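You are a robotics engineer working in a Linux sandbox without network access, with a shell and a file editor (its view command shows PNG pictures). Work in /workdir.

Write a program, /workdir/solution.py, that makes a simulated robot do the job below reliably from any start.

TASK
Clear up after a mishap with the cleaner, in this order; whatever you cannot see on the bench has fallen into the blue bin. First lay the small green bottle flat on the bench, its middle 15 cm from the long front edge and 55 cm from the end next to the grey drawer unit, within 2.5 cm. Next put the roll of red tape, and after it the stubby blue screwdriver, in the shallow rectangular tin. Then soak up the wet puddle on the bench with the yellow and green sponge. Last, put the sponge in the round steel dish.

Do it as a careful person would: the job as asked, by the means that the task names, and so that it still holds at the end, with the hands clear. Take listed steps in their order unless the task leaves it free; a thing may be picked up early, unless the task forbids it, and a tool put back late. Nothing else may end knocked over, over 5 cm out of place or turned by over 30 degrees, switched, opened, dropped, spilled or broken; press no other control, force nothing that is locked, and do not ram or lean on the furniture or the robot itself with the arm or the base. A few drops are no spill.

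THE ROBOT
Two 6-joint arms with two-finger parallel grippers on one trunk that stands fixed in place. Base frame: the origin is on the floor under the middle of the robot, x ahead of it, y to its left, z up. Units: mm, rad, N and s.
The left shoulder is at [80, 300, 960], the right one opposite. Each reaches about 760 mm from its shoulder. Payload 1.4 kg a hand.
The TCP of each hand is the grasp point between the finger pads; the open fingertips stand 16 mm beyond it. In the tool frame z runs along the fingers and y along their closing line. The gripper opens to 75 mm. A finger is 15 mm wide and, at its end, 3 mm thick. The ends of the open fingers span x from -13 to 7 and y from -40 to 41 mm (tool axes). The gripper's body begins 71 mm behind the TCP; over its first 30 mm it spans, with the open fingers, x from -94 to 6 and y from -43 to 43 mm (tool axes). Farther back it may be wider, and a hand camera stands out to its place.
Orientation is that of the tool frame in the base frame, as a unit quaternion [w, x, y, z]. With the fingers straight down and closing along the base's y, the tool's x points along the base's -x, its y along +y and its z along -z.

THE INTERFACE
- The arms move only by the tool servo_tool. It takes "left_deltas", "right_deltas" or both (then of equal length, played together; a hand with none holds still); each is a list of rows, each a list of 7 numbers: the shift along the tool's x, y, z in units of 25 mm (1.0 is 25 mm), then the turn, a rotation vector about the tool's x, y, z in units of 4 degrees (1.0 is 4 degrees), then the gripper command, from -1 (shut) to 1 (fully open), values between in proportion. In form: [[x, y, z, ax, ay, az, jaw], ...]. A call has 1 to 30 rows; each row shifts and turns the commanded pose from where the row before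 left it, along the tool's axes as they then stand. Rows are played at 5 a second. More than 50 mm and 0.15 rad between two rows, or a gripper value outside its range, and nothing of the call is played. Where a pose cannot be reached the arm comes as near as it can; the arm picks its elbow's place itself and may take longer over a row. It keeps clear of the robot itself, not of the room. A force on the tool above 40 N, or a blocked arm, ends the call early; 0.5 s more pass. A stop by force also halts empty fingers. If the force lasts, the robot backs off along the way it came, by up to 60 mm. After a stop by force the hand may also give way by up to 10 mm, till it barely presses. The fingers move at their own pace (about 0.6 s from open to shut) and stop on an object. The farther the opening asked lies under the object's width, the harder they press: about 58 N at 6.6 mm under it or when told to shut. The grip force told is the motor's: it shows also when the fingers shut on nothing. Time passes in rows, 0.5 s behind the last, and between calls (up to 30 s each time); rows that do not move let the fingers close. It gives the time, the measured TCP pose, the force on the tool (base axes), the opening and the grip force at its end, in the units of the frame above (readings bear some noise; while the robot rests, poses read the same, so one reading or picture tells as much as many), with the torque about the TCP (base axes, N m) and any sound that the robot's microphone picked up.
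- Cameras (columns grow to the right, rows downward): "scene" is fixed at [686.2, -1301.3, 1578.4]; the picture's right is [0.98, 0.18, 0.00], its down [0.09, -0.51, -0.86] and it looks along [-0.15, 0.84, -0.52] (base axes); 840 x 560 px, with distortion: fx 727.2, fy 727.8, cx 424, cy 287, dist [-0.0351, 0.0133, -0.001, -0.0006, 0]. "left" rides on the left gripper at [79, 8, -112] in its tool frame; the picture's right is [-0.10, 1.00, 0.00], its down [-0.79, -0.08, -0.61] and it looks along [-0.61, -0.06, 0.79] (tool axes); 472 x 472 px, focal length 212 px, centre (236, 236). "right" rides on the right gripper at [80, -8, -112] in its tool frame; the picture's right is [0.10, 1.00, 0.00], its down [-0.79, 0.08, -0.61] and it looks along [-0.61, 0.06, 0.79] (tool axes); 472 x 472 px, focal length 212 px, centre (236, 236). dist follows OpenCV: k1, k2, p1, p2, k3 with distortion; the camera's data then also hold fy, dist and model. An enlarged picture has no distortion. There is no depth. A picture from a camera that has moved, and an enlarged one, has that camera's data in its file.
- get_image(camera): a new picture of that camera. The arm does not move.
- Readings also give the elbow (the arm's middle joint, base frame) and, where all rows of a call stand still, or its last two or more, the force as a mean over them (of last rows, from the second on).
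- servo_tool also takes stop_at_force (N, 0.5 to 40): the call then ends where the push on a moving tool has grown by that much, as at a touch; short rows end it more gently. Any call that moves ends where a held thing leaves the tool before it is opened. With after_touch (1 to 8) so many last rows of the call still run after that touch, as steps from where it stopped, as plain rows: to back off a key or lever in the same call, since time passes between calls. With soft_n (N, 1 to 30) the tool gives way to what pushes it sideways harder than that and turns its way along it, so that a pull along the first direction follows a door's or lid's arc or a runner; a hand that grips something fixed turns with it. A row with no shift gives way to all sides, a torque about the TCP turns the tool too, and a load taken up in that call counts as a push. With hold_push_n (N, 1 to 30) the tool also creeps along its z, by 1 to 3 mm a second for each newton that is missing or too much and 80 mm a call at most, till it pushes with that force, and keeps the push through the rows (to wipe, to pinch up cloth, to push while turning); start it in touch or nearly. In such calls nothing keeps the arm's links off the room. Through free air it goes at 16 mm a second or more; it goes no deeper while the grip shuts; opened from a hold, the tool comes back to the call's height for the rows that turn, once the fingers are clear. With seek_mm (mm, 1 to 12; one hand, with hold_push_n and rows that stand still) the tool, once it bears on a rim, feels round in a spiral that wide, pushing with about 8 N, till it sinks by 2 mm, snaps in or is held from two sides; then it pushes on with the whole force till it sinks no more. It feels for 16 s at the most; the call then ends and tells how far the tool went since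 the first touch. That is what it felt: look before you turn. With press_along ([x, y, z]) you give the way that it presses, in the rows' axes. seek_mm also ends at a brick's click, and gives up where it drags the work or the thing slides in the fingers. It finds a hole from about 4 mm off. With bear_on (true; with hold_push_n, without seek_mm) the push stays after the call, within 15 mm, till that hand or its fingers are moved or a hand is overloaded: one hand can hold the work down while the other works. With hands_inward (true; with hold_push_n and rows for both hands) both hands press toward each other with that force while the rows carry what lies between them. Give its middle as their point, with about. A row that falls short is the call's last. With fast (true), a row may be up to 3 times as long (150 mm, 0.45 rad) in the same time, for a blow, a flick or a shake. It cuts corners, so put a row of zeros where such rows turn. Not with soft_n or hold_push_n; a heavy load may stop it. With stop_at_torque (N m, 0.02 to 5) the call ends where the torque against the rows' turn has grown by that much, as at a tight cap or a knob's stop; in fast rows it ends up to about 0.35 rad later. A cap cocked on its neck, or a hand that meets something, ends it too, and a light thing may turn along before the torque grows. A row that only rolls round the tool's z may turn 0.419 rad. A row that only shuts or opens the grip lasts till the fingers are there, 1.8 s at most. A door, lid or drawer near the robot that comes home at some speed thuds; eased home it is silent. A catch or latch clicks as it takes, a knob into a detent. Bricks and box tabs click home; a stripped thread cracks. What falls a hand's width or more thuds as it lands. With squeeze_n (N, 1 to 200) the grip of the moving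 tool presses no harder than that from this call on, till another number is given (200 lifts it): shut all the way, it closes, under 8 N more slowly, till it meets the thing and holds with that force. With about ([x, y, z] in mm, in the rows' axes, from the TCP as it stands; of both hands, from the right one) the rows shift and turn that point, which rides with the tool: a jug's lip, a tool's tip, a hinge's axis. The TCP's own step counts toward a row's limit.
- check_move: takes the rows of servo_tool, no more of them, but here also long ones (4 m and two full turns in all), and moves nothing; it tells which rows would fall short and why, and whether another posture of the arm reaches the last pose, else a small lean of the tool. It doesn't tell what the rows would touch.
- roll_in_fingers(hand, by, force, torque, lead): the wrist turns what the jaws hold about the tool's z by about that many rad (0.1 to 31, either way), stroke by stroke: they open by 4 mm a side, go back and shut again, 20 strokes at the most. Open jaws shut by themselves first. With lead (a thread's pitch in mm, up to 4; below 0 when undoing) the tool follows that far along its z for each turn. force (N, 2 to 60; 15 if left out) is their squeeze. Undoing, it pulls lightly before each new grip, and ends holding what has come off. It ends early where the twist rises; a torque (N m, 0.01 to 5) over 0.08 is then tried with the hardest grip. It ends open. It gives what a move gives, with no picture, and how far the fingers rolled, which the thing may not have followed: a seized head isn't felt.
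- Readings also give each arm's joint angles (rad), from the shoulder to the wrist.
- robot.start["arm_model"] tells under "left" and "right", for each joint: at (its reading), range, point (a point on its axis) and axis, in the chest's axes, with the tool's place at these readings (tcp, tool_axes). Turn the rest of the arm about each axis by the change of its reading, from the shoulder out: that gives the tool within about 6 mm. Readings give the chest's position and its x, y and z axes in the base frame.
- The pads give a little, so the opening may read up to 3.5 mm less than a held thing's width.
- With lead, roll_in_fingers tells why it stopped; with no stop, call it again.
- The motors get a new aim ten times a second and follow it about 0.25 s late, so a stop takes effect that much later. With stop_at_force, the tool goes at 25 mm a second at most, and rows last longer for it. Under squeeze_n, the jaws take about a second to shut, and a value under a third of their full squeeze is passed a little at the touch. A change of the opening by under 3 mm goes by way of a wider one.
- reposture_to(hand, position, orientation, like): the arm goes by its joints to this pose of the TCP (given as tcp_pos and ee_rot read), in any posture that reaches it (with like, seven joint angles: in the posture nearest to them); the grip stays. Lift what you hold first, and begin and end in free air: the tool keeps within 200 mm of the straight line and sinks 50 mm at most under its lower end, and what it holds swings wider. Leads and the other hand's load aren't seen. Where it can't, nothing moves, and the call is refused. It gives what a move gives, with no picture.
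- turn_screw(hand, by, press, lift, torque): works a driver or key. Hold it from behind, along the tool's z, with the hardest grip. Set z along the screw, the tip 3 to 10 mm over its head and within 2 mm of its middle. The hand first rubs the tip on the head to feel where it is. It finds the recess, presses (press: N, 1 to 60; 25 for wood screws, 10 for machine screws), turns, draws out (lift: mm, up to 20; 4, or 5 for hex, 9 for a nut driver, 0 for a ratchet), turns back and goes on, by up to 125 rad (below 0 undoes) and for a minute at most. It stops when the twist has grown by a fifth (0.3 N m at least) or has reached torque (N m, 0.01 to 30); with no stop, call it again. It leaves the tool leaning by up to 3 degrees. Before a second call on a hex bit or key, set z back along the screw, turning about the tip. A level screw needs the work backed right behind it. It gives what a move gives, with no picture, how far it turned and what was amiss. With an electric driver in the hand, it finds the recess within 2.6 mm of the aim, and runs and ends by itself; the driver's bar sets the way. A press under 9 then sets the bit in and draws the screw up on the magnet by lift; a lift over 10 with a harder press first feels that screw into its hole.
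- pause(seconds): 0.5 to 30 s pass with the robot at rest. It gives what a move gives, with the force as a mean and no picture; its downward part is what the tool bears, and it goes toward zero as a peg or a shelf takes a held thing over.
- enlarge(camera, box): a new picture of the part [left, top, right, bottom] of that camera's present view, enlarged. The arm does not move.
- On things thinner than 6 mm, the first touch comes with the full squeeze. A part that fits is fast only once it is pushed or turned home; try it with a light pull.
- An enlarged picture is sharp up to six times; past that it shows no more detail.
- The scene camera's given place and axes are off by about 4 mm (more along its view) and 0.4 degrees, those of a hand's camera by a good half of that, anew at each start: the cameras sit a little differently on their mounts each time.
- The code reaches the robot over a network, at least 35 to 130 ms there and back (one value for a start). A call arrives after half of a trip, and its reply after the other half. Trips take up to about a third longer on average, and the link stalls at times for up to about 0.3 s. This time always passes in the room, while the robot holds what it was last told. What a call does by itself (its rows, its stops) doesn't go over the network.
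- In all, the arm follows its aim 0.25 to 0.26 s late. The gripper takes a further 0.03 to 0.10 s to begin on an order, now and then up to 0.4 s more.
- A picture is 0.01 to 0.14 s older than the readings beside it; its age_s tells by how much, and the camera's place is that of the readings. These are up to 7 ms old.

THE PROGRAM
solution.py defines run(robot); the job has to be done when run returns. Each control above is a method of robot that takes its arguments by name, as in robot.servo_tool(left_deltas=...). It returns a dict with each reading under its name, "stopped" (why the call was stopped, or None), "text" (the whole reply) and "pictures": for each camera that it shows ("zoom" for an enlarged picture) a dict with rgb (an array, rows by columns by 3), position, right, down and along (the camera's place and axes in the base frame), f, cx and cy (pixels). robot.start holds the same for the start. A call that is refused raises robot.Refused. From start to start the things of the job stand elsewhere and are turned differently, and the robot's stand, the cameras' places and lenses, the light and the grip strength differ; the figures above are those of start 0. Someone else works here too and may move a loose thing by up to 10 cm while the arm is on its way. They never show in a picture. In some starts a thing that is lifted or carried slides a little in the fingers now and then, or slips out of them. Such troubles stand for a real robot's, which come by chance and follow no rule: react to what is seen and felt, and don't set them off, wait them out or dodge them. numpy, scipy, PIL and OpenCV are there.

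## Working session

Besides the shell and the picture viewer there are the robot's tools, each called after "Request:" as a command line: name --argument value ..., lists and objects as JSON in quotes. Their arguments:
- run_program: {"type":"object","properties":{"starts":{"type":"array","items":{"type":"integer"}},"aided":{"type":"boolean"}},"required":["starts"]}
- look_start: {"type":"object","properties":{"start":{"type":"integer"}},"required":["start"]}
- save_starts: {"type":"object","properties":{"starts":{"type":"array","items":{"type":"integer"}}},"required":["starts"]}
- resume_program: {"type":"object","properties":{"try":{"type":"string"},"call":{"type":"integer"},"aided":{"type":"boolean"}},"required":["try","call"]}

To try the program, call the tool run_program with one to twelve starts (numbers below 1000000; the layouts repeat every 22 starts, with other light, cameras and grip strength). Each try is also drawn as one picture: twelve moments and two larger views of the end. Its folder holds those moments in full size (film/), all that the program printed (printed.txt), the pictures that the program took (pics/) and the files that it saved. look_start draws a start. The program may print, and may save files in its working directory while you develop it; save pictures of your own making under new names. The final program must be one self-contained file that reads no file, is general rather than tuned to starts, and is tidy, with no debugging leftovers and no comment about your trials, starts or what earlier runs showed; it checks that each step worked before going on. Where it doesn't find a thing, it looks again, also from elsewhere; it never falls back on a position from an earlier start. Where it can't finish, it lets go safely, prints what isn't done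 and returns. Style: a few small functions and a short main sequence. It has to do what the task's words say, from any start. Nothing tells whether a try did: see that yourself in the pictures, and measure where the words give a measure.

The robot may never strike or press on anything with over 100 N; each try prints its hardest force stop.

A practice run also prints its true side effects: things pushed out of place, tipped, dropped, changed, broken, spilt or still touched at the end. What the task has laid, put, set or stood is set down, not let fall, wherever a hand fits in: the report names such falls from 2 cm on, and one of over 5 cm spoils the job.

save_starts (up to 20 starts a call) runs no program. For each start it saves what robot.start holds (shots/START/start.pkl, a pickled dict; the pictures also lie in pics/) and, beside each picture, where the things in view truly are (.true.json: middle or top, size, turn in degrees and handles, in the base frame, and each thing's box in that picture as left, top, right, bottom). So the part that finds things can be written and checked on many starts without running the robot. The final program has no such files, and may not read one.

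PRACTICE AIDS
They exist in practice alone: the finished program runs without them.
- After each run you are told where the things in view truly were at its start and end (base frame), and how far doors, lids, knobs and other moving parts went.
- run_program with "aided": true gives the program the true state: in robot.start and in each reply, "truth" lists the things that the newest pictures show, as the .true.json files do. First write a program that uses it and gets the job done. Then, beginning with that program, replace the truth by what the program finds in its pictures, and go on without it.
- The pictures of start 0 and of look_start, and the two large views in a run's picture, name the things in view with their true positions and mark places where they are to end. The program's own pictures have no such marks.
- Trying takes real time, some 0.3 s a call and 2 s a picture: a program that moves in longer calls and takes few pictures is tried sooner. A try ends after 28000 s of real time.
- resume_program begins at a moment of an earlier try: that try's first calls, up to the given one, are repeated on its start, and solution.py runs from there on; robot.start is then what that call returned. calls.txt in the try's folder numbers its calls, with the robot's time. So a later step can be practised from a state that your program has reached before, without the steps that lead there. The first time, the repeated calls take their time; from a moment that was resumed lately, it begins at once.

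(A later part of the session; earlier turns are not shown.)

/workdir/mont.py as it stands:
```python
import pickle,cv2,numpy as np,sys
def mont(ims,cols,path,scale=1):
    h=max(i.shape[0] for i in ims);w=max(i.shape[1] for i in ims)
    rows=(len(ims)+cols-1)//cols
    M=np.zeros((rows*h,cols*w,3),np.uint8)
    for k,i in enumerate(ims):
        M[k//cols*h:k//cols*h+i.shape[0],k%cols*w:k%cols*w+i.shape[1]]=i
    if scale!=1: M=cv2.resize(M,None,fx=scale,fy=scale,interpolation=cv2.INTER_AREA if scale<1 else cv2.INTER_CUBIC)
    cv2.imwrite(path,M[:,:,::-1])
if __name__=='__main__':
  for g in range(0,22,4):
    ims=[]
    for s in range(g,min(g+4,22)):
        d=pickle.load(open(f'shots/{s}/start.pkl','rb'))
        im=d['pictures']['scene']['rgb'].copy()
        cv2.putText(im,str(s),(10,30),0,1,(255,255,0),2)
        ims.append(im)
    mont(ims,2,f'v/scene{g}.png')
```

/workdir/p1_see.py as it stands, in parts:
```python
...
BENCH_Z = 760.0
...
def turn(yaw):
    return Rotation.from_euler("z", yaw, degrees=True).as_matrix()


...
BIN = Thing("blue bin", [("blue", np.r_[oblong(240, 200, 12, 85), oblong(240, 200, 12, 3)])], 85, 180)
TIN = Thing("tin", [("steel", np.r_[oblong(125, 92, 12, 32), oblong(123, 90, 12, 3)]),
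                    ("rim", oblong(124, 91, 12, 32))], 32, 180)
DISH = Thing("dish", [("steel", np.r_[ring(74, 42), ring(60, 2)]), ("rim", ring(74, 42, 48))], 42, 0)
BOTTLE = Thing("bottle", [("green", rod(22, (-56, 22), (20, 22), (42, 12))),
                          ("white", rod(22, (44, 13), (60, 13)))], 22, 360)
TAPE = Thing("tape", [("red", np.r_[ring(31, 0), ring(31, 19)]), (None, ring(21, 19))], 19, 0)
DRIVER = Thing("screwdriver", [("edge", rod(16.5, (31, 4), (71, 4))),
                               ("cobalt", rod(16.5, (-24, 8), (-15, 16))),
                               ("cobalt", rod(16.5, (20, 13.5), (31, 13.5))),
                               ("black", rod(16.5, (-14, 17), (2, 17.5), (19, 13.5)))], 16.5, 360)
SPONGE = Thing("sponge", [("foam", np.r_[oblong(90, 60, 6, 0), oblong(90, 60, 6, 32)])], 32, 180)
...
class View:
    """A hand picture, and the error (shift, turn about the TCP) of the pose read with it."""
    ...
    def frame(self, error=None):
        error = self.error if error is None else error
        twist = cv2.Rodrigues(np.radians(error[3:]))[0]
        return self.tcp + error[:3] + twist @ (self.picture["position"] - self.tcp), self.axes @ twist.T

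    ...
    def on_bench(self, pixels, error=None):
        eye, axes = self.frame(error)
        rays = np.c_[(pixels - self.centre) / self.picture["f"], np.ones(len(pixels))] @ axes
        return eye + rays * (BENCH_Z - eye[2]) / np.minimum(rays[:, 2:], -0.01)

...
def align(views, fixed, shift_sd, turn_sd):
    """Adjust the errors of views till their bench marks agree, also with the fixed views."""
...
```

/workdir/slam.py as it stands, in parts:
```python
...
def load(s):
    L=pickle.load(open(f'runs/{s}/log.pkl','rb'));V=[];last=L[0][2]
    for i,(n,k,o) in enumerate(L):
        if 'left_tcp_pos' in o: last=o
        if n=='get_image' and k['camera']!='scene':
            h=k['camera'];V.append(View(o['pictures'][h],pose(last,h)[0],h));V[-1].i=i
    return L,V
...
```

View /workdir/v/m2.png

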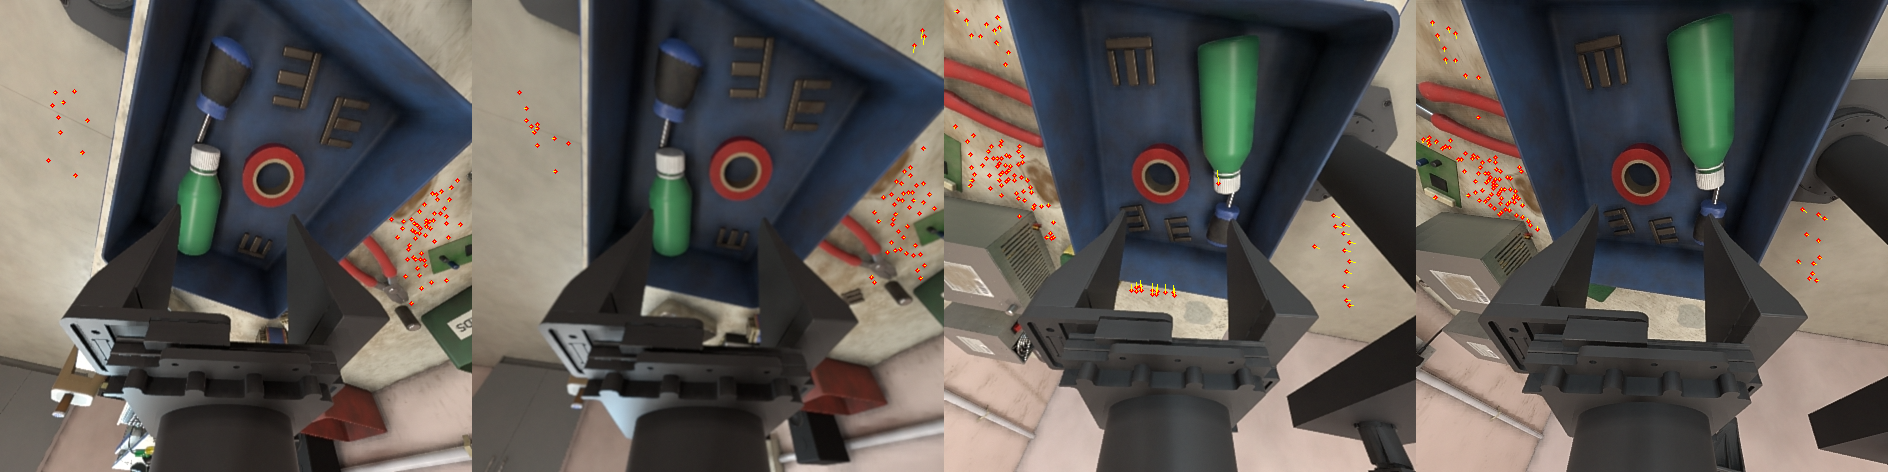

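```bash
cd /workdir
cat > p2_move.py <<'E'


# ---------------------------------------------------------------- the arms

DOWN = np.diag([-1.0, 1.0, -1.0])
TRAVEL_Z = BENCH_Z + 150
WIDE_OPEN = 75


def attitude(yaw, tilt=(0, 0)):
    """Tool axes: fingers down and closing along y, turned by yaw, tipped by a rotation vector."""
    return Rotation.from_rotvec([*tilt, 0], degrees=True).as_matrix() @ turn(yaw) @ DOWN


def yaw_and_tilt(axes):
    """The inverse of attitude, as one array."""
    fingers = axes[:, 2]
    tilt = np.array([fingers[1], -fingers[0]]) / max(np.hypot(*fingers[:2]), 1e-9)
    tilt *= np.degrees(np.arccos(np.clip(-fingers[2], -1, 1)))
    level = axes.T @ attitude(0, tilt)
    return np.array([np.degrees(np.arctan2(level[1, 0], level[0, 0])), *tilt])


def hand_bodies(opening):
    """Convex outlines of the two fingers and the gripper's body, in the tool frame."""
    finger = np.array([[5, 0, 16], [-8, 0, 16], [5, 3, 16], [-8, 3, 16], [8, 28, -58], [8, 0, -60],
                       [-70, 0, -62], [-70, 22, -62]]) + [0, opening / 2, 0]
    body = np.array([[x, y, z] for x in (-94, 6) for y in (-65, 65) for z in (-62, -190)])
    return [finger, finger * [1, -1, 1], body]


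class Arm:
    """One arm. Poses are (tcp, axes) in the frame that the aligned pictures agree on."""

    def __init__(self, robot, side):
        self.robot, self.side, self.reading = robot, side, robot.start
        self.shoulder = np.array([60, 300 if side == "left" else -300, 960])
        self.error = np.zeros(6)
        self.opening = WIDE_OPEN
        self.load = []

    def read(self, name):
        return np.array(self.reading[f"{self.side}_{name}"], float)

    def read_pose(self):
        return self.read("tcp_pos"), Rotation.from_quat(np.roll(self.read("ee_rot"), -1)).as_matrix()

    def twist(self):
        return Rotation.from_rotvec(self.error[3:], degrees=True).as_matrix()

    def pose(self):
        tcp, axes = self.read_pose()
        return tcp + self.error[:3], self.twist() @ axes

    def spare_reach(self, tcp, axes):
        """Least margin, in mm or degrees, to the limits of reach, wrist bend and wrist roll."""
        axes = self.twist().T @ axes
        wrist = tcp - self.error[:3] + axes @ [-44, 0, -166.4] - self.shoulder
        radius = np.hypot(wrist[..., 0], wrist[..., 1])
        outward = wrist * [1, 1, 0] / radius[..., None]
        lean = np.arctan2((axes[..., 2] * outward).sum(-1), -axes[..., 2, 2])
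        out, up = radius - 20 - 74 * np.sin(lean), wrist[..., 2] + 74 * np.cos(lean)
        span = np.hypot(out, up)
        forearm = np.arctan2(up, out) - np.arccos(np.clip((span ** 2 - 6192) / (504 * span), -1, 1))
        across = np.cross([0, 0, 1], outward)
        roll = np.arctan2((axes[..., 0] * across).sum(-1), (axes[..., 1] * across).sum(-1))
        return np.min([505 - span, 8 - np.degrees(forearm - lean), 112 - abs(np.degrees(roll))], axis=0)

    def bearing(self, point):
        return np.degrees(np.arctan2(point[1] - self.shoulder[1], point[0] - self.shoulder[0]))

    def within_reach(self, tcp, axes):
        """These axes, leant outward as little as needed to reach tcp."""
        leans = np.arange(0, 60, 0.5)[:, None] * turn(self.bearing(tcp) - 90)[:, 0]
        choices = Rotation.from_rotvec(leans, degrees=True).as_matrix() @ axes
        return choices[np.minimum(self.spare_reach(tcp, choices), 0).argmax()]

    def play(self, steps, **options):
        """Run rows of (shift, turn) in tool axes; tells whether they ran without being stopped."""
        jaw = self.opening / WIDE_OPEN * 2 - 1
        rows = [[*map(float, np.divide(step, [25, 25, 25, 4, 4, 4])), float(jaw)] for step in steps]
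        for first in range(0, len(rows), 30):
            self.reading = self.robot.servo_tool(**{f"{self.side}_deltas": rows[first:first + 30]}, **options)
            if self.reading["stopped"]:
                return False
        return True

    def move(self, tcp, axes, stride=30, **options):
        """Go along a straight line."""
        here = self.pose()
        start, end = np.r_[here[0], yaw_and_tilt(here[1])], np.r_[tcp, yaw_and_tilt(axes)]
        count = int(max(np.linalg.norm((end - start)[:3]) / stride, np.linalg.norm((end - start)[3:]) / 5)) + 1
        steps = []
        for way in np.linspace(start, end, count + 1)[1:]:
            there = way[:3], self.within_reach(way[:3], attitude(way[3], way[4:]))
            swing = Rotation.from_matrix(here[1].T @ there[1]).as_rotvec(degrees=True)
            step = np.r_[(there[0] - here[0]) @ here[1], swing]
            pieces = int(np.linalg.norm(swing) / 8) + 1
            steps += [step / pieces] * pieces
            here = there
        return self.play(steps, **options)

    def settle(self, tcp, axes, tolerance=1.5, **options):
        """Move, and again till the friction of the joints leaves the tool close enough."""
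        for _ in range(6):
            if not self.move(tcp, axes, **options):
                return False
            if np.linalg.norm(self.pose()[0] - tcp) < tolerance:
                break
        return True

    def set_jaws(self, opening, **options):
        self.opening = opening
        self.play([np.zeros(6)] * 3, **options)

    def view(self):
        picture = self.robot.get_image(camera=self.side)["pictures"][self.side]
        tcp, axes = self.read_pose()
        bodies = hand_bodies(self.read("opening")) + self.load
        return View(picture, tcp, [body @ axes.T + tcp for body in bodies], self.error.copy())
E
cat > dev.py <<'E'


# ======== development wrapper (not part of the final program)
import pickle, traceback, time
np.set_printoptions(precision=1, suppress=True, linewidth=160)
NAMES={'steel bin':BIN,'cleaner tin':TIN,'screw dish':DISH,'cleaner bottle':BOTTLE,'insulating tape':TAPE,'stubby screwdriver':DRIVER,'sponge':SPONGE}
def truth(T):
    out={}
    for t in T:
        th=NAMES.get(t['name'])
        if not th: continue
        c=np.array(t['centre'],float);yaw=t.get('yaw',0)
        if th is SPONGE:
            k=np.array(t['corners'])[:,:2];e=max([k[1]-k[0],k[2]-k[1]],key=np.linalg.norm);yaw=np.degrees(np.arctan2(e[1],e[0]))
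        if th is BOTTLE: yaw-=90
        if th is DRIVER: c=c-turn(yaw)[:,0]*24
        out[th]=(c,yaw)
    return out
class Rec:
    def __init__(s,robot):
        s.r=robot; s.log=[('start',{},robot.start)]; s.start=robot.start; s.Refused=robot.Refused; s.truth=truth(robot.start.get('truth',[]))
    def __getattr__(s,n):
        def f(**k):
            o=getattr(s.r,n)(**k); s.log.append((n,k,o))
            s.truth.update(truth(o.get('truth') or []))
            return o
        return f
_run=run
def run(robot):
    r=Rec(robot)
    try: _run(r)
    except Exception: traceback.print_exc(); print(traceback.format_exc())
    finally: pickle.dump(r.log,open('log.pkl','wb'))
E
cat > x1.py <<'E'


VIEWS=[]
def look(arm):
    v=arm.view()
    B=arm.robot.truth[BIN][0]
    keep=v.on_bench(v.marks)[:,0]>B[0]-130
    v.marks,v.descriptors=v.marks[keep],v.descriptors[keep]
    d=np.linalg.norm(v.tcp-arm.last)
    near=sorted(VIEWS,key=lambda w:np.linalg.norm(w.tcp-v.tcp))[:4]
    links=align([v],near,1+.025*d,.25+.008*d)
    arm.error=v.error.copy();arm.last=v.tcp;VIEWS.append(v)
    print('  look',arm.side,arm.pose()[0],'err',v.error,[len(l[2][0]) for l in links])
    return v
def rep(arm,label,tcp=None):
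    p,a=arm.pose()
    print(label,len(arm.robot.log)-1,p,yaw_and_tilt(a),'' if tcp is None else p-tcp,'F',arm.read('ft_force'),'o',arm.read('opening'),arm.read('finger_force'),arm.reading['stopped'])
def lean(arm,p,yaw,l): 
    return attitude(yaw,l*turn(arm.bearing(p)-90)[:2,0])
def survey(left,right):
    for arm,bs in((right,(30,0,-32)),(left,(32,0,-30))):
        for b in bs:
            p=arm.shoulder+turn(b)@[400,0,30]
            arm.move(p,lean(arm,p,b,12));rep(arm,'sv',p)
            v=arm.view();VIEWS.append(v);arm.v=v;arm.last=v.tcp
    align(VIEWS,[],5,3)
    for arm in(left,right): arm.error=arm.v.error.copy()
    for v in VIEWS: print(v.error)
def pick(arm,p,axes,opening,squeeze):
    up=np.array([*p[:2],TRAVEL_Z]);arm.opening=opening
    arm.settle(up,axes,3);rep(arm,'hover',up);look(arm)
    pre=p+[0,0,40]
    for _ in range(1):
        arm.settle(pre,axes,stride=15);rep(arm,'pre',pre);look(arm)
    arm.settle(pre,axes,stride=15);rep(arm,'pre',pre)
    arm.move(p,axes,stride=8,stop_at_force=15);rep(arm,'down',p)
    arm.settle(p,axes,stride=8,stop_at_force=15);rep(arm,'down',p);look(arm)
    arm.set_jaws(0,squeeze_n=squeeze);rep(arm,'shut',p);arm.set_jaws(0);rep(arm,'shut',p);arm.view()
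    arm.move(up,axes,stride=12);rep(arm,'up',up);arm.view()
def put(arm,p,axes,opening):
    up=np.array([*p[:2],TRAVEL_Z])
    arm.settle(up,axes,3);rep(arm,'hover',up);look(arm)
    pre=p+[0,0,35]
    arm.settle(pre,axes,stride=15);rep(arm,'pre',pre);look(arm)
    arm.settle(pre,axes,stride=15);rep(arm,'pre',pre)
    arm.move(p-[0,0,15],axes,stride=4,stop_at_force=6);rep(arm,'down',p);look(arm)
    arm.set_jaws(opening);rep(arm,'open',p);arm.view()
    arm.move(up,axes,stride=12);rep(arm,'up',up);look(arm)
def run(robot):
    left,right=Arm(robot,'left'),Arm(robot,'right');T=robot.truth
    survey(left,right)
    p=left.shoulder+turn(20)@[400,0,30];left.move(p,lean(left,p,20,12))
    B=T[BIN][0]*[1,1,0]
    p=right.shoulder+turn(10)@[400,0,-20];right.move(p,lean(right,p,0,12));look(right)
    p=T[BOTTLE][0]+turn(T[BOTTLE][1])@[-8,0,5]
    pick(right,p,attitude(T[BOTTLE][1]-180),62,30)
    g=B+[10,210,787]
    put(right,g,right.within_reach(g,attitude(-60)),60)
    print('bottle',T[BOTTLE])
    c=T[TAPE][0];p=c+[0,24,0];p[2]=783
    ax=right.within_reach(p,attitude(0))
    pick(right,p,ax,32,30)
    c,yaw=T[TIN];yaw=(yaw+right.bearing(c)*-1)%180-180+right.bearing(c)
    p=c+turn(yaw)@[26-24,0,0];p[2]=781
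    y2=yaw+90
    put(right,p,attitude(y2,yaw_and_tilt(ax)[1:]@turn(y2)[:2,:2].T),24)
    print('tape',T[TAPE],T[TIN])
    p=T[DRIVER][0]+[0,2,5]
    pick(right,p,attitude(-90),48,30)
    print('driver',T[DRIVER],T[BIN])
E
cat > build.sh <<'E'
#!/bin/bash
# usage: build.sh task_part [dev]
cd /workdir; cat p1_see.py p2_move.py $1 > solution.py; [ "$2" = dev ] && cat dev.py >> solution.py; python3 -m py_compile solution.py && wc -l solution.py
E
chmod +x build.sh; ./build.sh x1.py dev; python3 - <<'E'
from solution import *
for y,t in[(30,(5,-20)),(-150,(30,10)),(100,(0,0))]: print(yaw_and_tilt(attitude(y,t)))
class R: start={}
a=Arm(R,'right');print(yaw_and_tilt(a.within_reach(np.array([580,30,787.]),attitude(-60))),attitude(0,(0,-20))[:,2])
E
```

```text
486 solution.py
[ 30.   5. -20.]
[-150.   30.   10.]
[100.   0.  -0.]
[-60.   12.3 -19.4] [ 0.3  0.  -0.9]
```

```bash
cd /workdir && python3 - <<'E'
import json,glob
from solution import *
for s in range(22):
    T={}
    for f in glob.glob(f'shots/{s}/**/*.true.json',recursive=True):
        d=json.load(open(f)); T.update(truth(d if isinstance(d,list) else d['things']))
    print(s,*[f"{t.name[:5]} {T[t][0][:2]} {T[t][1]:.0f}" for t in (BIN,TIN,SPONGE,DISH) if t in T])
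E
```

```text
0 blue  [ 570. -180.] -90 tin [ 603. -484.] -100 spong [658. 113.] 94 dish [616. 317.] -5
1 blue  [ 520. -180.] -90 tin [ 510. -471.] 146 spong [619.  39.] 177 dish [478. 295.] 92
2 blue  [ 520. -130.] -90 tin [ 528. -404.] -110 spong [630.  97.] 138 dish [451. 340.] 15
3 blue  [ 520. -180.] -90 tin [ 551. -479.] -127 spong [650.  59.] 174 dish [488. 329.] 11
4 blue  [ 470. -130.] -90 tin [ 526. -332.] -82 spong [591.  75.] -168 dish [397. 353.] 17
5 blue  [ 520. -180.] -90 tin [ 465. -489.] -113 spong [570. 119.] 89 dish [492. 338.] 87
6 blue  [ 520. -130.] -90 tin [ 473. -377.] 173 spong [644.  67.] 168 dish [528. 433.] 171
7 blue  [ 570. -180.] -90 tin [ 499. -388.] 41 spong [688.  18.] 149 dish [619. 375.] 97
8 blue  [ 520. -180.] -90 tin [ 439. -474.] 167 spong [613.  32.] 176 dish [531. 366.] -162
9 blue  [ 470. -180.] -90 tin [ 480. -546.] -68 spong [596.  52.] 93 dish [496. 314.] -58
10 blue  [ 520. -130.] -90 tin [ 546. -459.] -48 spong [641.  84.] 172 dish [489. 352.] 47
11 blue  [ 570. -180.] -90 tin [ 500. -438.] -141 spong [688.  33.] 140 dish [581. 340.] -171
12 blue  [ 520. -180.] -90 tin [ 528. -557.] -101 spong [629.  56.] 168 dish [505. 322.] -115
13 blue  [ 470. -180.] -90 tin [ 423. -523.] 92 spong [584.  48.] 119 dish [412. 316.] 148
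14 blue  [ 570. -180.] -90 tin [ 515. -372.] 171 spong [642. 110.] -168 dish [586. 382.] 98
15 blue  [ 520. -130.] -90 tin [ 445. -399.] -107 spong [626.  96.] 146 dish [493. 322.] -10
16 blue  [ 520. -230.] -90 tin [ 566. -542.] 159 spong [643.  -9.] 151 dish [544. 269.] -73
17 blue  [ 520. -180.] -90 tin [ 439. -505.] -131 spong [564. 123.] -170 dish [482. 284.] 156
18 blue  [ 520. -130.] -90 tin [ 479. -340.] -51 spong [649.  76.] 149 dish [530. 336.] 68
19 blue  [ 470. -180.] -90 tin [ 485. -506.] -132 spong [592.  37.] -168 dish [474. 340.] 23
20 blue  [ 470. -130.] -90 tin [ 408. -447.] -29 spong [588.  97.] -148 dish [517. 444.] -7
21 blue  [ 520. -180.] -90 tin [ 440. -525.] -25 spong [584. 115.] -161 dish [533. 361.] -170
```

Request:
run_program --starts '[19]' --aided true

```text
start 19: the program ran to its end; ended at 165 s after 123 calls; force stops 2, the hardest at 44 N; side effects: none; picture: runs/005_start19/film.png
truly, at the start (base frame, mm): cleaner bottle middle [434.0, -229.0, 786.0], turned -166.0 degrees; insulating tape middle [491.0, -168.0, 773.0], turned -90.0 degrees; cleaner tin middle [485.0, -506.0, 776.0], turned -132.0 degrees; stubby screwdriver middle [410.0, -140.0, 780.0], turned -90.0 degrees; sponge middle [592.0, 37.0, 776.0]; screw dish middle [474.0, 340.0, 781.0], turned 23.0 degrees; bottle cap middle [421.0, -179.0, 786.0], turned -166.0 degrees; steel bin middle [470.0, -180.0, 802.0], turned -90.0 degrees; core offcut middle [525.0, -261.0, 767.0], turned 8.0 degrees; core offcut middle [464.0, -90.0, 767.0], turned 109.0 degrees; core offcut middle [524.0, -96.0, 767.0], turned -71.0 degrees; choke core middle [656.0, -347.0, 778.0], turned -125.0 degrees; copper coil middle [652.0, -360.0, 778.0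], turned -125.0 degrees; dust brush middle [650.0, 230.0, 768.0], turned -86.0 degrees; copper coil middle [666.0, -339.0, 778.0], turned -125.0 degrees; steel yoke middle [681.0, -365.0, 778.0], turned -125.0 degrees
truly, at the end (base frame, mm): cleaner bottle middle [465.0, 30.0, 781.0], turned -150.0 degrees; wide bench top top [550.0, -120.0, 760.0], turned -90.0 degrees; insulating tape middle [467.0, -525.0, 773.0], turned -131.0 degrees; cleaner tin middle [484.0, -507.0, 776.0], turned -132.0 degrees; stubby screwdriver middle [422.0, -135.0, 780.0], turned -90.0 degrees; sponge middle [592.0, 37.0, 776.0]; screw dish middle [474.0, 340.0, 781.0], turned 23.0 degrees; steel bin middle [482.0, -174.0, 802.0], turned -89.0 degrees; core offcut middle [475.0, -84.0, 767.0], turned 109.0 degrees; core offcut middle [535.0, -90.0, 767.0], turned -71.0 degrees; bottle cap middle [438.0, 75.0, 781.0], turned -150.0 degrees; core offcut middle [538.0, -255.0, 767.0], turned 9.0 degrees; thumb screw middle [692.0, 50.0, 849.0], turned -90.0 degrees; pliers middle [704.0, -228.0, 768.0], turned -15.0 degrees; choke core middle [656.0, -347.0, 778.0], turned -125.0 degrees; supply hood middle [750.0, 0.0, 804.0], turned -90.0 degrees
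truly, parts that move: scrap scale tare button slides from 0 (shut) to 2 (open) mm: -0 at the start, -0 to -0 on the way, -0 at the end; supply rocker switch turns from -11 (shut) to 11 (open) degrees: -11 at the start, -11 to -11 on the way, -11 at the end

  look right [ 484.1 -510.   813.7] err [-0.1 -0.1  1.5  2.6 -2.2  0.2] [50, 50, 50]
pre 95 [ 484.2 -507.9  816.3] [-42.4  -0.1  -0.4] [ 0.5 -0.4  0.3] F [14.1 -6.  -1.2] o 14.0 31.0 None
down 96 [ 482.9 -506.5  809.9] [-42.2   0.   -0.1] [-0.8  1.  28.9] F [ 2.9 -1.1 -1.2] o 14.0 30.9 stopped in row 2 (right hand): the force on the tool changed by as much as was asked; the commanded pose now lies on the row's line, as far along as the tool got
  look right [ 483.  -505.9  809.2] err [ 0.   0.5  0.8  2.7 -2.2  0.2] [50, 50, 50]
open 98 [ 484.9 -507.   812.1] [-42.2  -0.2  -0.9] [ 1.3  0.4 31.1] F [ 5.1 -2.4  0.5] o 24.0 0.0 None
up 100 [ 485.9 -503.6  903.2] [-42.   -2.9  -5.7] [ 2.3  3.8 -6.8] F [ 0.   0.1 -2. ] o 24.0 0.1 None
  look right [ 484.1 -505.3  902.9] err [-1.8 -1.2  0.5  2.6 -2.1  0.3] [50, 50, 50, 50]
tape (array([ 467., -525.,  773.]), -131.0) (array([ 484., -507.,  776.]), -132.0)
hover 103 [ 408.4 -113.5  909.9] [-89.7  10.2 -19.2] [-1.6  0.5 -0.1] F [ 1.8 -0.3 -0.6] o 48.2 0.0 None
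  look right [ 406.1 -113.8  912.7] err [-4.1 -1.5  3.3  2.  -0.6  1.2] [50, 34, 38]
pre 108 [ 435.6 -101.1  868.7] [-90.1  24.3 -44.9] [25.6 12.9 43.7] F [-3.4 -1.9  3.6] o 47.7 0.1 stopped in row 10 (right hand): the arm was blocked (hand on something outside); the commanded pose is now the measured one
  look right [ 433.8 -102.6  867.9] err [-5.9 -3.   2.5  1.  -1.2  1.9] [34, 29]
pre 115 [ 421.3 -109.1  839.5] [-90.   15.5 -29.1] [11.3  4.9 14.5] F [ 2.8 -1.4 30.9] o 46.5 0.0 None
down 116 [ 431.4 -106.7  848.9] [-90.5  16.2 -30.9] [21.4  7.3 63.9] F [-1.5  0.1  2.6] o 45.9 0.2 stopped in row 3 (right hand): the force on the tool passed its limit at 44 N (the readings are from after the stop); the commanded pose is now the measured one
down 117 [ 438.  -104.9  847.1] [-90.5  15.3 -29.8] [28.   9.1 62.1] F [-1.  -0.5  0.5] o 47.9 0.0 stopped in row 6 (right hand): the force on the tool changed by as much as was asked; the commanded pose now lies on the row's line, as far along as the tool got
  look right [ 439.5 -105.   848.1] err [-4.4 -3.1  3.5  1.5 -0.9  1.4] [38, 50]
shut 119 [ 437.2 -105.9  846.4] [-91.1  15.2 -29. ] [27.2  8.1 61.4] F [-0.6  0.   0.5] o 0.0 0.1 None
shut 120 [ 437.2 -105.9  846.4] [-91.1  15.2 -29. ] [27.2  8.1 61.4] F [-0.1 -1.4 -0.3] o 0.0 0.1 None
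up 122 [ 410.5 -112.5  904.6] [-90.3  16.6 -31.3] [ 0.5  1.5 -5.4] F [ 3.3  0.8 -2.9] o 0.0 0.1 None
driver (array([ 422., -111.,  780.]), -90.0) (array([ 482., -174.,  802.]), -89.0)
```

```bash
cd /workdir && cut -c1-190 runs/005_start19/printed.txt | head -60
```

```text
sv 1 [ 405.8 -100.7  992. ] [ 29.7   6.6 -10.4] [-0.6 -0.7  2. ] F [-8.6 -5.  -4.6] o 75.0 0.0 None
sv 3 [ 459.9 -299.2  992.4] [  0.3  -0.5 -12.3] [-0.1  0.8  2.4] F [-5.4  2.2 -2.5] o 75.0 0.0 None
sv 5 [ 399.2 -511.8  990.5] [-32.1  -6.8 -10. ] [-0.   0.2  0.5] F [-7.7  5.3 -4.3] o 75.0 0.0 None
sv 7 [398.4 511.7 990.6] [ 31.4   6.8 -10.1] [-0.8 -0.3  0.6] F [-7.7 -5.1 -4.8] o 74.8 0.1 None
sv 9 [461.3 303.1 992. ] [  0.7  -0.3 -12.2] [1.3 3.1 2. ] F [-7.8 -0.3 -4. ] o 74.8 0.1 None
sv 11 [407.2  98.6 990.7] [-30.1  -6.4 -10.5] [ 0.8 -1.4  0.7] F [ 5.8 -3.1  3.1] o 74.8 0.0 None
[1.3 1.1 2.1 2.  0.2 0.8]
[ 0.1  1.9  2.8  2.3 -1.   0.9]
[-0.8  1.4  0.1  2.1 -2.4  0.8]
[ 0.8 -2.1  0.9  0.6 -0.5 -0.4]
[-0.9 -1.2  1.8  0.6 -0.9 -0.3]
[-0.6 -1.1  1.4  0.5 -1.  -0.2]
  look right [ 454.1 -236.4  932.5] err [ 0.8 -0.4  2.6  2.4 -0.7  0.7] [50, 50, 50, 50]
hover 17 [ 436.8 -237.1  910.1] [-76.4  -0.3  -0. ] [ 0.9 -0.4  0.1] F [ 4.2  0.9 -0.3] o 61.8 0.1 None
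  look right [ 435.  -235.7  911.6] err [-1.   1.   4.1  2.9 -1.1  0.4] [50, 50, 47, 50]
pre 24 [ 435.3 -236.7  829.3] [-75.9  -0.1   0.1] [-0.6  0.1 -1.7] F [ 3.1 -0.7 -1.1] o 61.8 0.1 None
  look right [ 435.5 -238.3  829.5] err [-0.8 -0.6  4.3  2.6 -1.1  0.2] [27, 16, 13]
pre 28 [ 435.9 -236.2  831.8] [-76.    0.3   0. ] [-0.   0.6  0.8] F [-1.   0.  -1.5] o 61.8 0.1 None
down 29 [ 442.4 -236.5  813.5] [-76.1   0.3  -1.8] [ 6.5  0.3 22.5] F [0.4 1.  8.3] o 61.8 0.4 None
down 33 [ 430.1 -236.5  809.5] [-75.7  -1.1   1.4] [-5.8  0.3 18.5] F [-1.7  0.4  4.1] o 62.1 0.6 stopped in row 2 (right hand): the force on the tool passed its limit at 41 N (the readings 
  look right [ 430.1 -236.5  809.5] err [-0.8 -0.6  4.3  2.6 -1.1  0.2] []
shut 35 [ 438.  -235.2  808.2] [-75.8  -0.7  -0.3] [ 2.1  1.6 17.2] F [-1.2  1.2  2.3] o 40.6 28.9 None
shut 36 [ 438.1 -235.3  808.2] [-75.8  -0.7  -0.3] [ 2.2  1.5 17.2] F [-1.8  1.1  2.4] o 40.6 28.8 None
up 38 [ 434.4 -234.4  896. ] [-75.7  -0.5   1.6] [ -1.5   2.4 -14. ] F [-1.  -0.6 -3. ] o 40.6 28.7 None
hover 41 [482.3  30.3 910.3] [-59.9   7.6 -10.1] [2.3 0.3 0.3] F [-5.8 -4.6 -1.6] o 40.6 28.8 None
  look right [483.2  25.6 907.8] err [ 0.1 -5.3  1.8  1.8  0.2  0.7] [50, 50, 40]
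pre 44 [479.4  30.4 822.6] [-60.1   3.4  -3.8] [-0.6  0.4  0.6] F [-5.2 -5.  -0.1] o 40.6 28.5 None
  look right [480.3  29.9 822.6] err [ 1.  -5.8  1.8  2.1  0.4  0.5] [50, 50, 50]
pre 49 [479.7  29.9 820.5] [-60.1   3.1  -3.8] [-0.3 -0.1 -1.5] F [ 3.   0.7 -2.4] o 40.6 28.2 None
down 50 [479.   28.6 816.4] [-60.2   2.7  -3.8] [-1.  -1.4 29.4] F [ 3.7  1.5 -1.3] o 40.6 28.6 stopped in row 3 (right hand): the force on the tool changed by as much as was asked; the comm
  look right [478.4  29.8 816.1] err [ 0.4 -4.6  1.5  2.   0.4  0.6] [50, 50, 50, 50]
open 52 [478.4  29.6 816.1] [-60.1   2.7  -3.8] [-1.6 -0.4 29.1] F [-2.  -1.1 -0.8] o 59.4 0.0 None
up 54 [480.2  32.5 905.1] [-60.1   6.2  -8. ] [ 0.2  2.5 -4.9] F [-5.9 -5.8 -2.8] o 59.4 0.0 None
  look right [479.6  32.7 904.6] err [-0.2 -4.4  1.   1.9  0.4  0.7] [50, 50, 50, 50]
bottle (array([465.,  30., 781.]), -240.0)
hover 60 [ 492.2 -145.1  910.1] [-0.   1.2 -4.1] [ 1.2 -1.1  0.1] F [4.5 2.1 1.5] o 31.3 0.1 None
  look right [ 493.7 -141.5  911.3] err [ 1.3 -0.8  2.2  2.5 -0.1  0.5] [50, 36, 50]
pre 66 [ 490.7 -143.9  822.2] [ 0.1 -0.2  0.1] [-0.3  0.1 -0.8] F [ 0.6  0.2 -2.2] o 31.3 0.1 None
  look right [ 490.7 -143.9  822.2] err [ 1.3 -0.8  2.2  2.5 -0.1  0.5] []
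pre 71 [ 490.3 -143.4  822.4] [-0. -0.  0.] [-0.7  0.6 -0.6] F [ 7.4  2.7 -1.2] o 31.3 0.0 None
down 72 [ 494.4 -143.7  798.6] [-0.3  0.4 -1.5] [ 3.4  0.3 15.6] F [1.9 0.8 2.6] o 31.3 0.0 None
down 73 [ 494.  -141.9  799. ] [-0.   0.4 -1.2] [ 3.   2.1 16. ] F [-5.  -2.   1.2] o 31.3 0.1 stopped in row 3 (right hand): the force on the tool changed by as much as was asked; the comma
  look right [ 494.2 -142.3  798.9] err [ 1.5 -1.2  2.1  2.5 -0.2  0.4] [50]
shut 75 [ 494.9 -143.1  798.8] [-0.3  0.5 -1.6] [ 3.9  0.9 15.8] F [4.2 1.7 1.3] o 14.1 28.6 None
shut 76 [ 494.9 -143.1  798.8] [-0.3  0.5 -1.6] [ 3.9  0.9 15.8] F [4.1 1.4 1.4] o 14.1 28.2 None
up 78 [ 490.7 -142.6  901.7] [-0.2  0.9 -2.5] [-0.3  1.4 -8.3] F [-7.9 -3.6 -3.8] o 14.1 28.9 None
hover 82 [ 485.1 -508.6  908.4] [-42.1  -2.5  -4.9] [ 1.4 -1.1 -1.6] F [ 3.  -1.   0.8] o 14.1 28.7 None
  look right [ 482.7 -506.5  907.7] err [-0.9  0.9  1.4  2.6 -2.2  0.6] [50, 50, 50, 50]
pre 89 [ 483.3 -509.   813.6] [-42.   -0.7  -0.8] [-0.3 -1.5 -2.4] F [10.4 -5.6  6.4] o 14.0 31.4 None
  look right [ 484.1 -510.   813.7] err [-0.1 -0.1  1.5  2.6 -2.2  0.2] [50, 50, 50]
pre 95 [ 484.2 -507.9  816.3] [-42.4  -0.1  -0.4] [ 0.5 -0.4  0.3] F [14.1 -6.  -1.2] o 14.0 31.0 None
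down 96 [ 482.9 -506.5  809.9] [-42.2   0.   -0.1] [-0.8  1.  28.9] F [ 2.9 -1.1 -1.2] o 14.0 30.9 stopped in row 2 (right hand): the force on the tool changed by as much as was asked; the c
  look right [ 483.  -505.9  809.2] err [ 0.   0.5  0.8  2.7 -2.2  0.2] [50, 50, 50]
open 98 [ 484.9 -507.   812.1] [-42.2  -0.2  -0.9] [ 1.3  0.4 31.1] F [ 5.1 -2.4  0.5] o 24.0 0.0 None
up 100 [ 485.9 -503.6  903.2] [-42.   -2.9  -5.7] [ 2.3  3.8 -6.8] F [ 0.   0.1 -2. ] o 24.0 0.1 None
  look right [ 484.1 -505.3  902.9] err [-1.8 -1.2  0.5  2.6 -2.1  0.3] [50, 50, 50, 50]
tape (array([ 467., -525.,  773.]), -131.0) (array([ 484., -507.,  776.]), -132.0)
hover 103 [ 408.4 -113.5  909.9] [-89.7  10.2 -19.2] [-1.6  0.5 -0.1] F [ 1.8 -0.3 -0.6] o 48.2 0.0 None
  look right [ 406.1 -113.8  912.7] err [-4.1 -1.5  3.3  2.  -0.6  1.2] [50, 34, 38]
pre 108 [ 435.6 -101.1  868.7] [-90.1  24.3 -44.9] [25.6 12.9 43.7] F [-3.4 -1.9  3.6] o 47.7 0.1 stopped in row 10 (right hand): the arm was blocked (hand on something outside); the command
```

View /workdir/runs/005_start19/film.png

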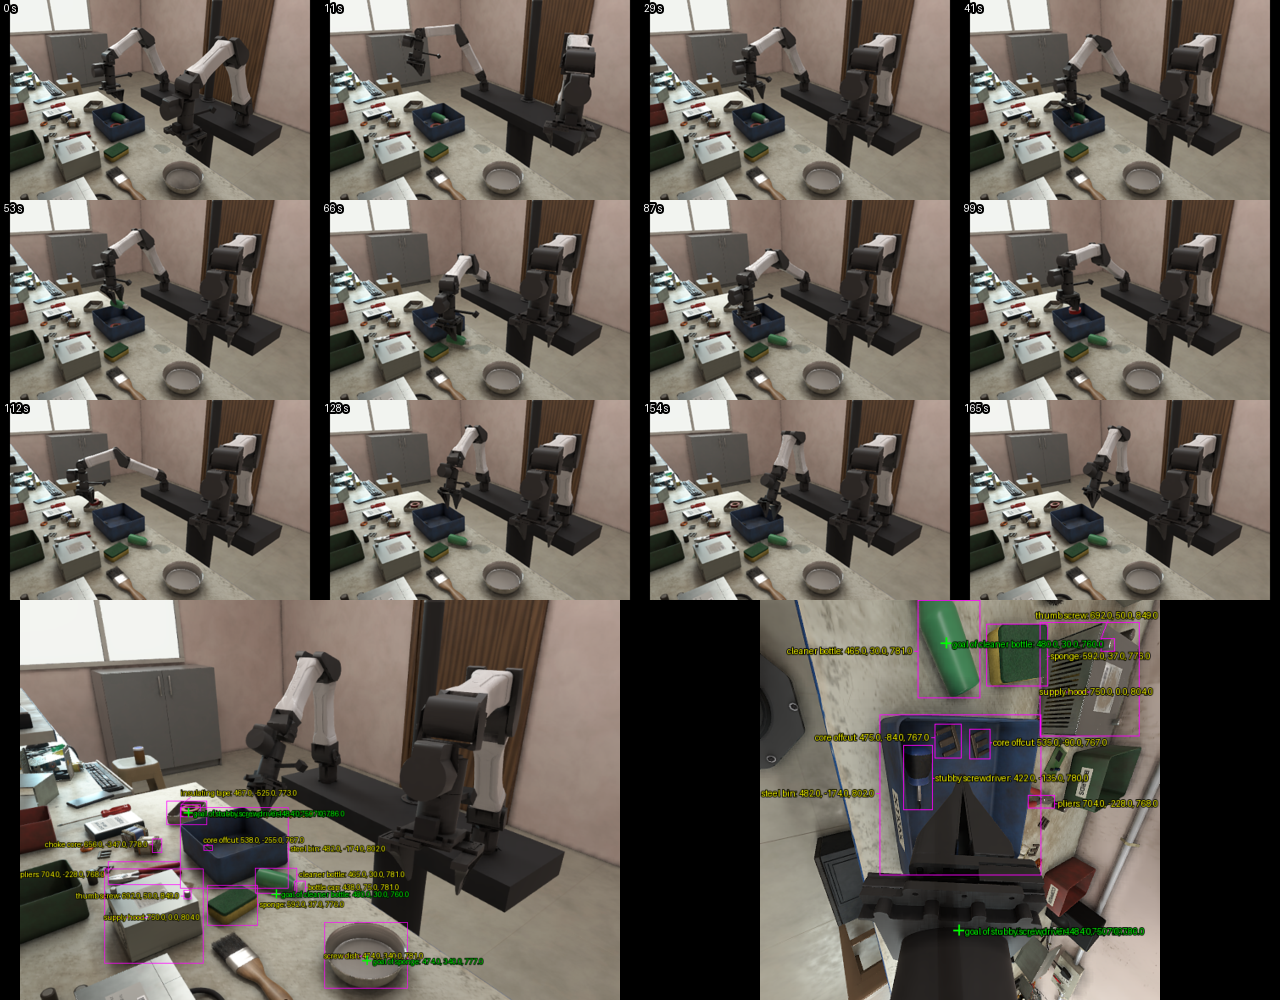

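```bash
cd /workdir && cat > show.py <<'E'
import sys,pickle,cv2
from mont import mont
L=pickle.load(open(f'runs/{sys.argv[1]}/log.pkl','rb'))
idx=[i for i,(n,k,o) in enumerate(L) if n=='get_image']
a=sys.argv[2]
if ':' in a: lo,hi=map(int,a.split(':')); sel=[i for i in idx if lo<=i<=hi]
else: sel=list(map(int,a.split(',')))
ims=[]
for i in sel:
    im=L[i][2]['pictures'][L[i][1]['camera']]['rgb'][:330].copy();cv2.putText(im,str(i),(5,22),0,.7,(255,255,0),2);ims.append(im)
mont(ims,int(sys.argv[3]) if len(sys.argv)>3 else 4,'v/show.png',float(sys.argv[4]) if len(sys.argv)>4 else 0.8);print(sel)
E
python3 show.py 005_start19 25,34,37,39,51,53,67,74,77,79,97,99 4 1; python3 - <<'E'
import pickle,numpy as np
L=pickle.load(open('/workdir/runs/005_start19/log.pkl','rb'))
for i in list(range(19,36))+list(range(68,77)):
    n,k,o=L[i]
    if n=='servo_tool':
        r=np.array(k['right_deltas']);print(i,len(r),(r.sum(0)[:3]*25).round(1),o['right_tcp_pos'],o['right_ft_force'],o['clock'],(o['stopped'] or '')[:60])
print(L[33][2]['text'])
for i in (25,34,37,39,45,51,53,55,67,74,77,79,90,97,99):
    print(i,[(t['name'],t['centre']) for t in L[i][2]['truth'] if t['name'] in('cleaner bottle','insulating tape','steel bin')])
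E
```

```text
[25, 34, 37, 39, 51, 53, 67, 74, 77, 79, 97, 99]
19 6 [-1.4  0.3 80.6] [435.5, -241.8, 836.5] [-1.5, 0.7, 2.6] 31.3 
20 1 [3.6 2.2 9.7] [430.7, -241.4, 821.3] [-5.1, -0.5, -0.3] 32.1 
21 1 [ 2.   6.8 -5.7] [439.2, -238.0, 825.6] [-3.5, 0.0, -1.2] 32.9 
22 1 [ 0.8 -2.1 -1.3] [439.6, -237.7, 825.8] [0.4, -0.2, 0.3] 33.8 
23 1 [ 0.6 -2.6 -1.1] [436.5, -237.7, 825.0] [7.3, -0.9, -2.3] 34.6 
24 1 [-0.2  0.4 -1.9] [436.3, -237.7, 825.2] [3.1, -0.7, -1.1] 35.4 
26 1 [ 1.3  0.7 -1.5] [435.1, -237.3, 825.5] [1.1, -0.1, -2.1] 36.8 
27 1 [ 0.7  1.8 -1.2] [434.7, -236.4, 825.6] [-1.2, -0.5, -1.8] 37.6 
28 1 [-0.3  2.  -1.1] [436.7, -235.6, 827.5] [-1.0, 0.0, -1.5] 38.5 
29 6 [-0.7 -0.2 40.8] [443.2, -235.9, 809.2] [0.4, 1.0, 8.3] 40.7 
30 3 [ 1.3 -6.8 22.4] [442.7, -235.4, 807.5] [0.8, 0.8, 18.3] 42.3 
31 3 [ 0.7 -6.4 20.7] [442.2, -235.2, 804.6] [-2.4, 2.6, 26.4] 43.8 
32 3 [ 0.6 -5.8 17.8] [438.6, -235.7, 799.0] [-1.2, 3.3, 33.7] 45.2 
33 2 [ 0.1 -2.  12.3] [430.9, -235.9, 805.2] [-1.7, 0.4, 4.1] 46.5 stopped in row 2 (right hand): the force on the tool passed 
35 3 [0. 0. 0.] [438.8, -234.6, 803.9] [-1.2, 1.2, 2.3] 49.2 
68 1 [-0.3 -0.1 -0.8] [490.6, -143.3, 819.4] [3.7, 1.3, -0.2] 85.9 
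69 1 [ 0.9  0.1 -1.4] [489.7, -143.5, 818.9] [11.7, 3.9, -0.2] 86.8 
70 1 [ 0.   0.3 -1.9] [489.2, -143.3, 818.7] [4.8, 1.3, -0.5] 87.6 
71 1 [-0.4  0.1 -2.1] [489.0, -142.6, 820.2] [7.4, 2.7, -1.2] 88.4 
72 5 [-0.7 -0.6 39.4] [493.1, -142.9, 796.4] [1.9, 0.8, 2.6] 90.7 
73 3 [ 3.7 -0.4 15.6] [492.7, -141.1, 796.8] [-5.0, -2.0, 1.2] 92.3 stopped in row 3 (right hand): the force on the tool changed
75 3 [0. 0. 0.] [493.4, -141.9, 796.7] [4.2, 1.7, 1.3] 94.9 
76 3 [0. 0. 0.] [493.4, -141.9, 796.7] [4.1, 1.4, 1.4] 96.2 
clock: 46.5
left_tcp_pos: [434.5, 438.0, 987.8]
left_ee_rot: [0.096, -0.172, 0.98, 0.019]
left_ft_force: [0.5, 0.8, 0.5]
left_wrist_torque: [0.01, -0.03, 0.0]
left_opening: 74.8
left_finger_force: 0.2
left_joint angles: [-0.351, 0.501, 0.0, 1.148, 1.297, 1.574, -0.003]
left_elbow: [197.9, 351.6, 1191.3]
right_tcp_pos: [430.9, -235.9, 805.2]
right_ee_rot: [0.003, 0.614, 0.788, -0.039]
right_ft_force: [-1.7, 0.4, 4.1]
right_wrist_torque: [-0.31, 0.13, -0.08]
right_opening: 62.1
right_finger_force: 0.6
right_joint angles: [0.082, 0.63, 0.0, 1.703, 0.857, 1.632, 1.408]
right_elbow: [234.0, -286.3, 1173.2]
right joints allow a turn about the tool's z of: [0.524, -3.665]
chest position: [-0.3, 0.1, 960.0]
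chest axes: [[1.0, 0.0, 0.0001], [0.0, 1.0, 0.0], [-0.0001, 0.0, 1.0]]
stops so far: 1, the hardest at 41 N
stopped in row 2 (right hand): the force on the tool passed its limit at 41 N (the readings are from after the stop); the commanded pose is now the measured one
25 [('cleaner bottle', [434.0, -229.0, 786.0]), ('insulating tape', [491.0, -168.0, 773.0]), ('steel bin', [470.0, -180.0, 802.0])]
34 [('cleaner bottle', [434.0, -229.0, 786.0]), ('insulating tape', [491.0, -168.0, 773.0]), ('steel bin', [470.0, -180.0, 802.0])]
37 [('cleaner bottle', [437.0, -229.0, 786.0]), ('insulating tape', [491.0, -168.0, 773.0]), ('steel bin', [470.0, -180.0, 802.0])]
39 [('cleaner bottle', [433.0, -228.0, 873.0]), ('insulating tape', [491.0, -168.0, 773.0]), ('steel bin', [470.0, -180.0, 802.0])]
45 [('cleaner bottle', [478.0, 38.0, 800.0]), ('insulating tape', [491.0, -168.0, 773.0]), ('steel bin', [470.0, -180.0, 802.0])]
51 [('cleaner bottle', [476.0, 37.0, 793.0]), ('insulating tape', [491.0, -168.0, 773.0]), ('steel bin', [470.0, -180.0, 802.0])]
53 [('cleaner bottle', [465.0, 30.0, 781.0]), ('insulating tape', [491.0, -168.0, 773.0]), ('steel bin', [470.0, -180.0, 802.0])]
55 [('cleaner bottle', [465.0, 30.0, 781.0]), ('insulating tape', [491.0, -168.0, 773.0]), ('steel bin', [470.0, -180.0, 802.0])]
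67 [('cleaner bottle', [465.0, 30.0, 781.0]), ('insulating tape', [491.0, -168.0, 773.0]), ('steel bin', [470.0, -180.0, 802.0])]
74 [('cleaner bottle', [465.0, 30.0, 781.0]), ('insulating tape', [491.0, -168.0, 773.0]), ('steel bin', [470.0, -180.0, 802.0])]
77 [('cleaner bottle', [465.0, 30.0, 781.0]), ('insulating tape', [493.0, -167.0, 774.0]), ('steel bin', [470.0, -180.0, 802.0])]
79 [('cleaner bottle', [465.0, 30.0, 781.0]), ('insulating tape', [490.0, -166.0, 876.0]), ('steel bin', [470.0, -180.0, 802.0])]
90 [('cleaner bottle', [465.0, 30.0, 781.0]), ('insulating tape', [468.0, -529.0, 795.0])]
97 [('cleaner bottle', [465.0, 30.0, 781.0]), ('insulating tape', [467.0, -526.0, 790.0])]
99 [('cleaner bottle', [465.0, 30.0, 781.0]), ('insulating tape', [467.0, -525.0, 773.0])]
```

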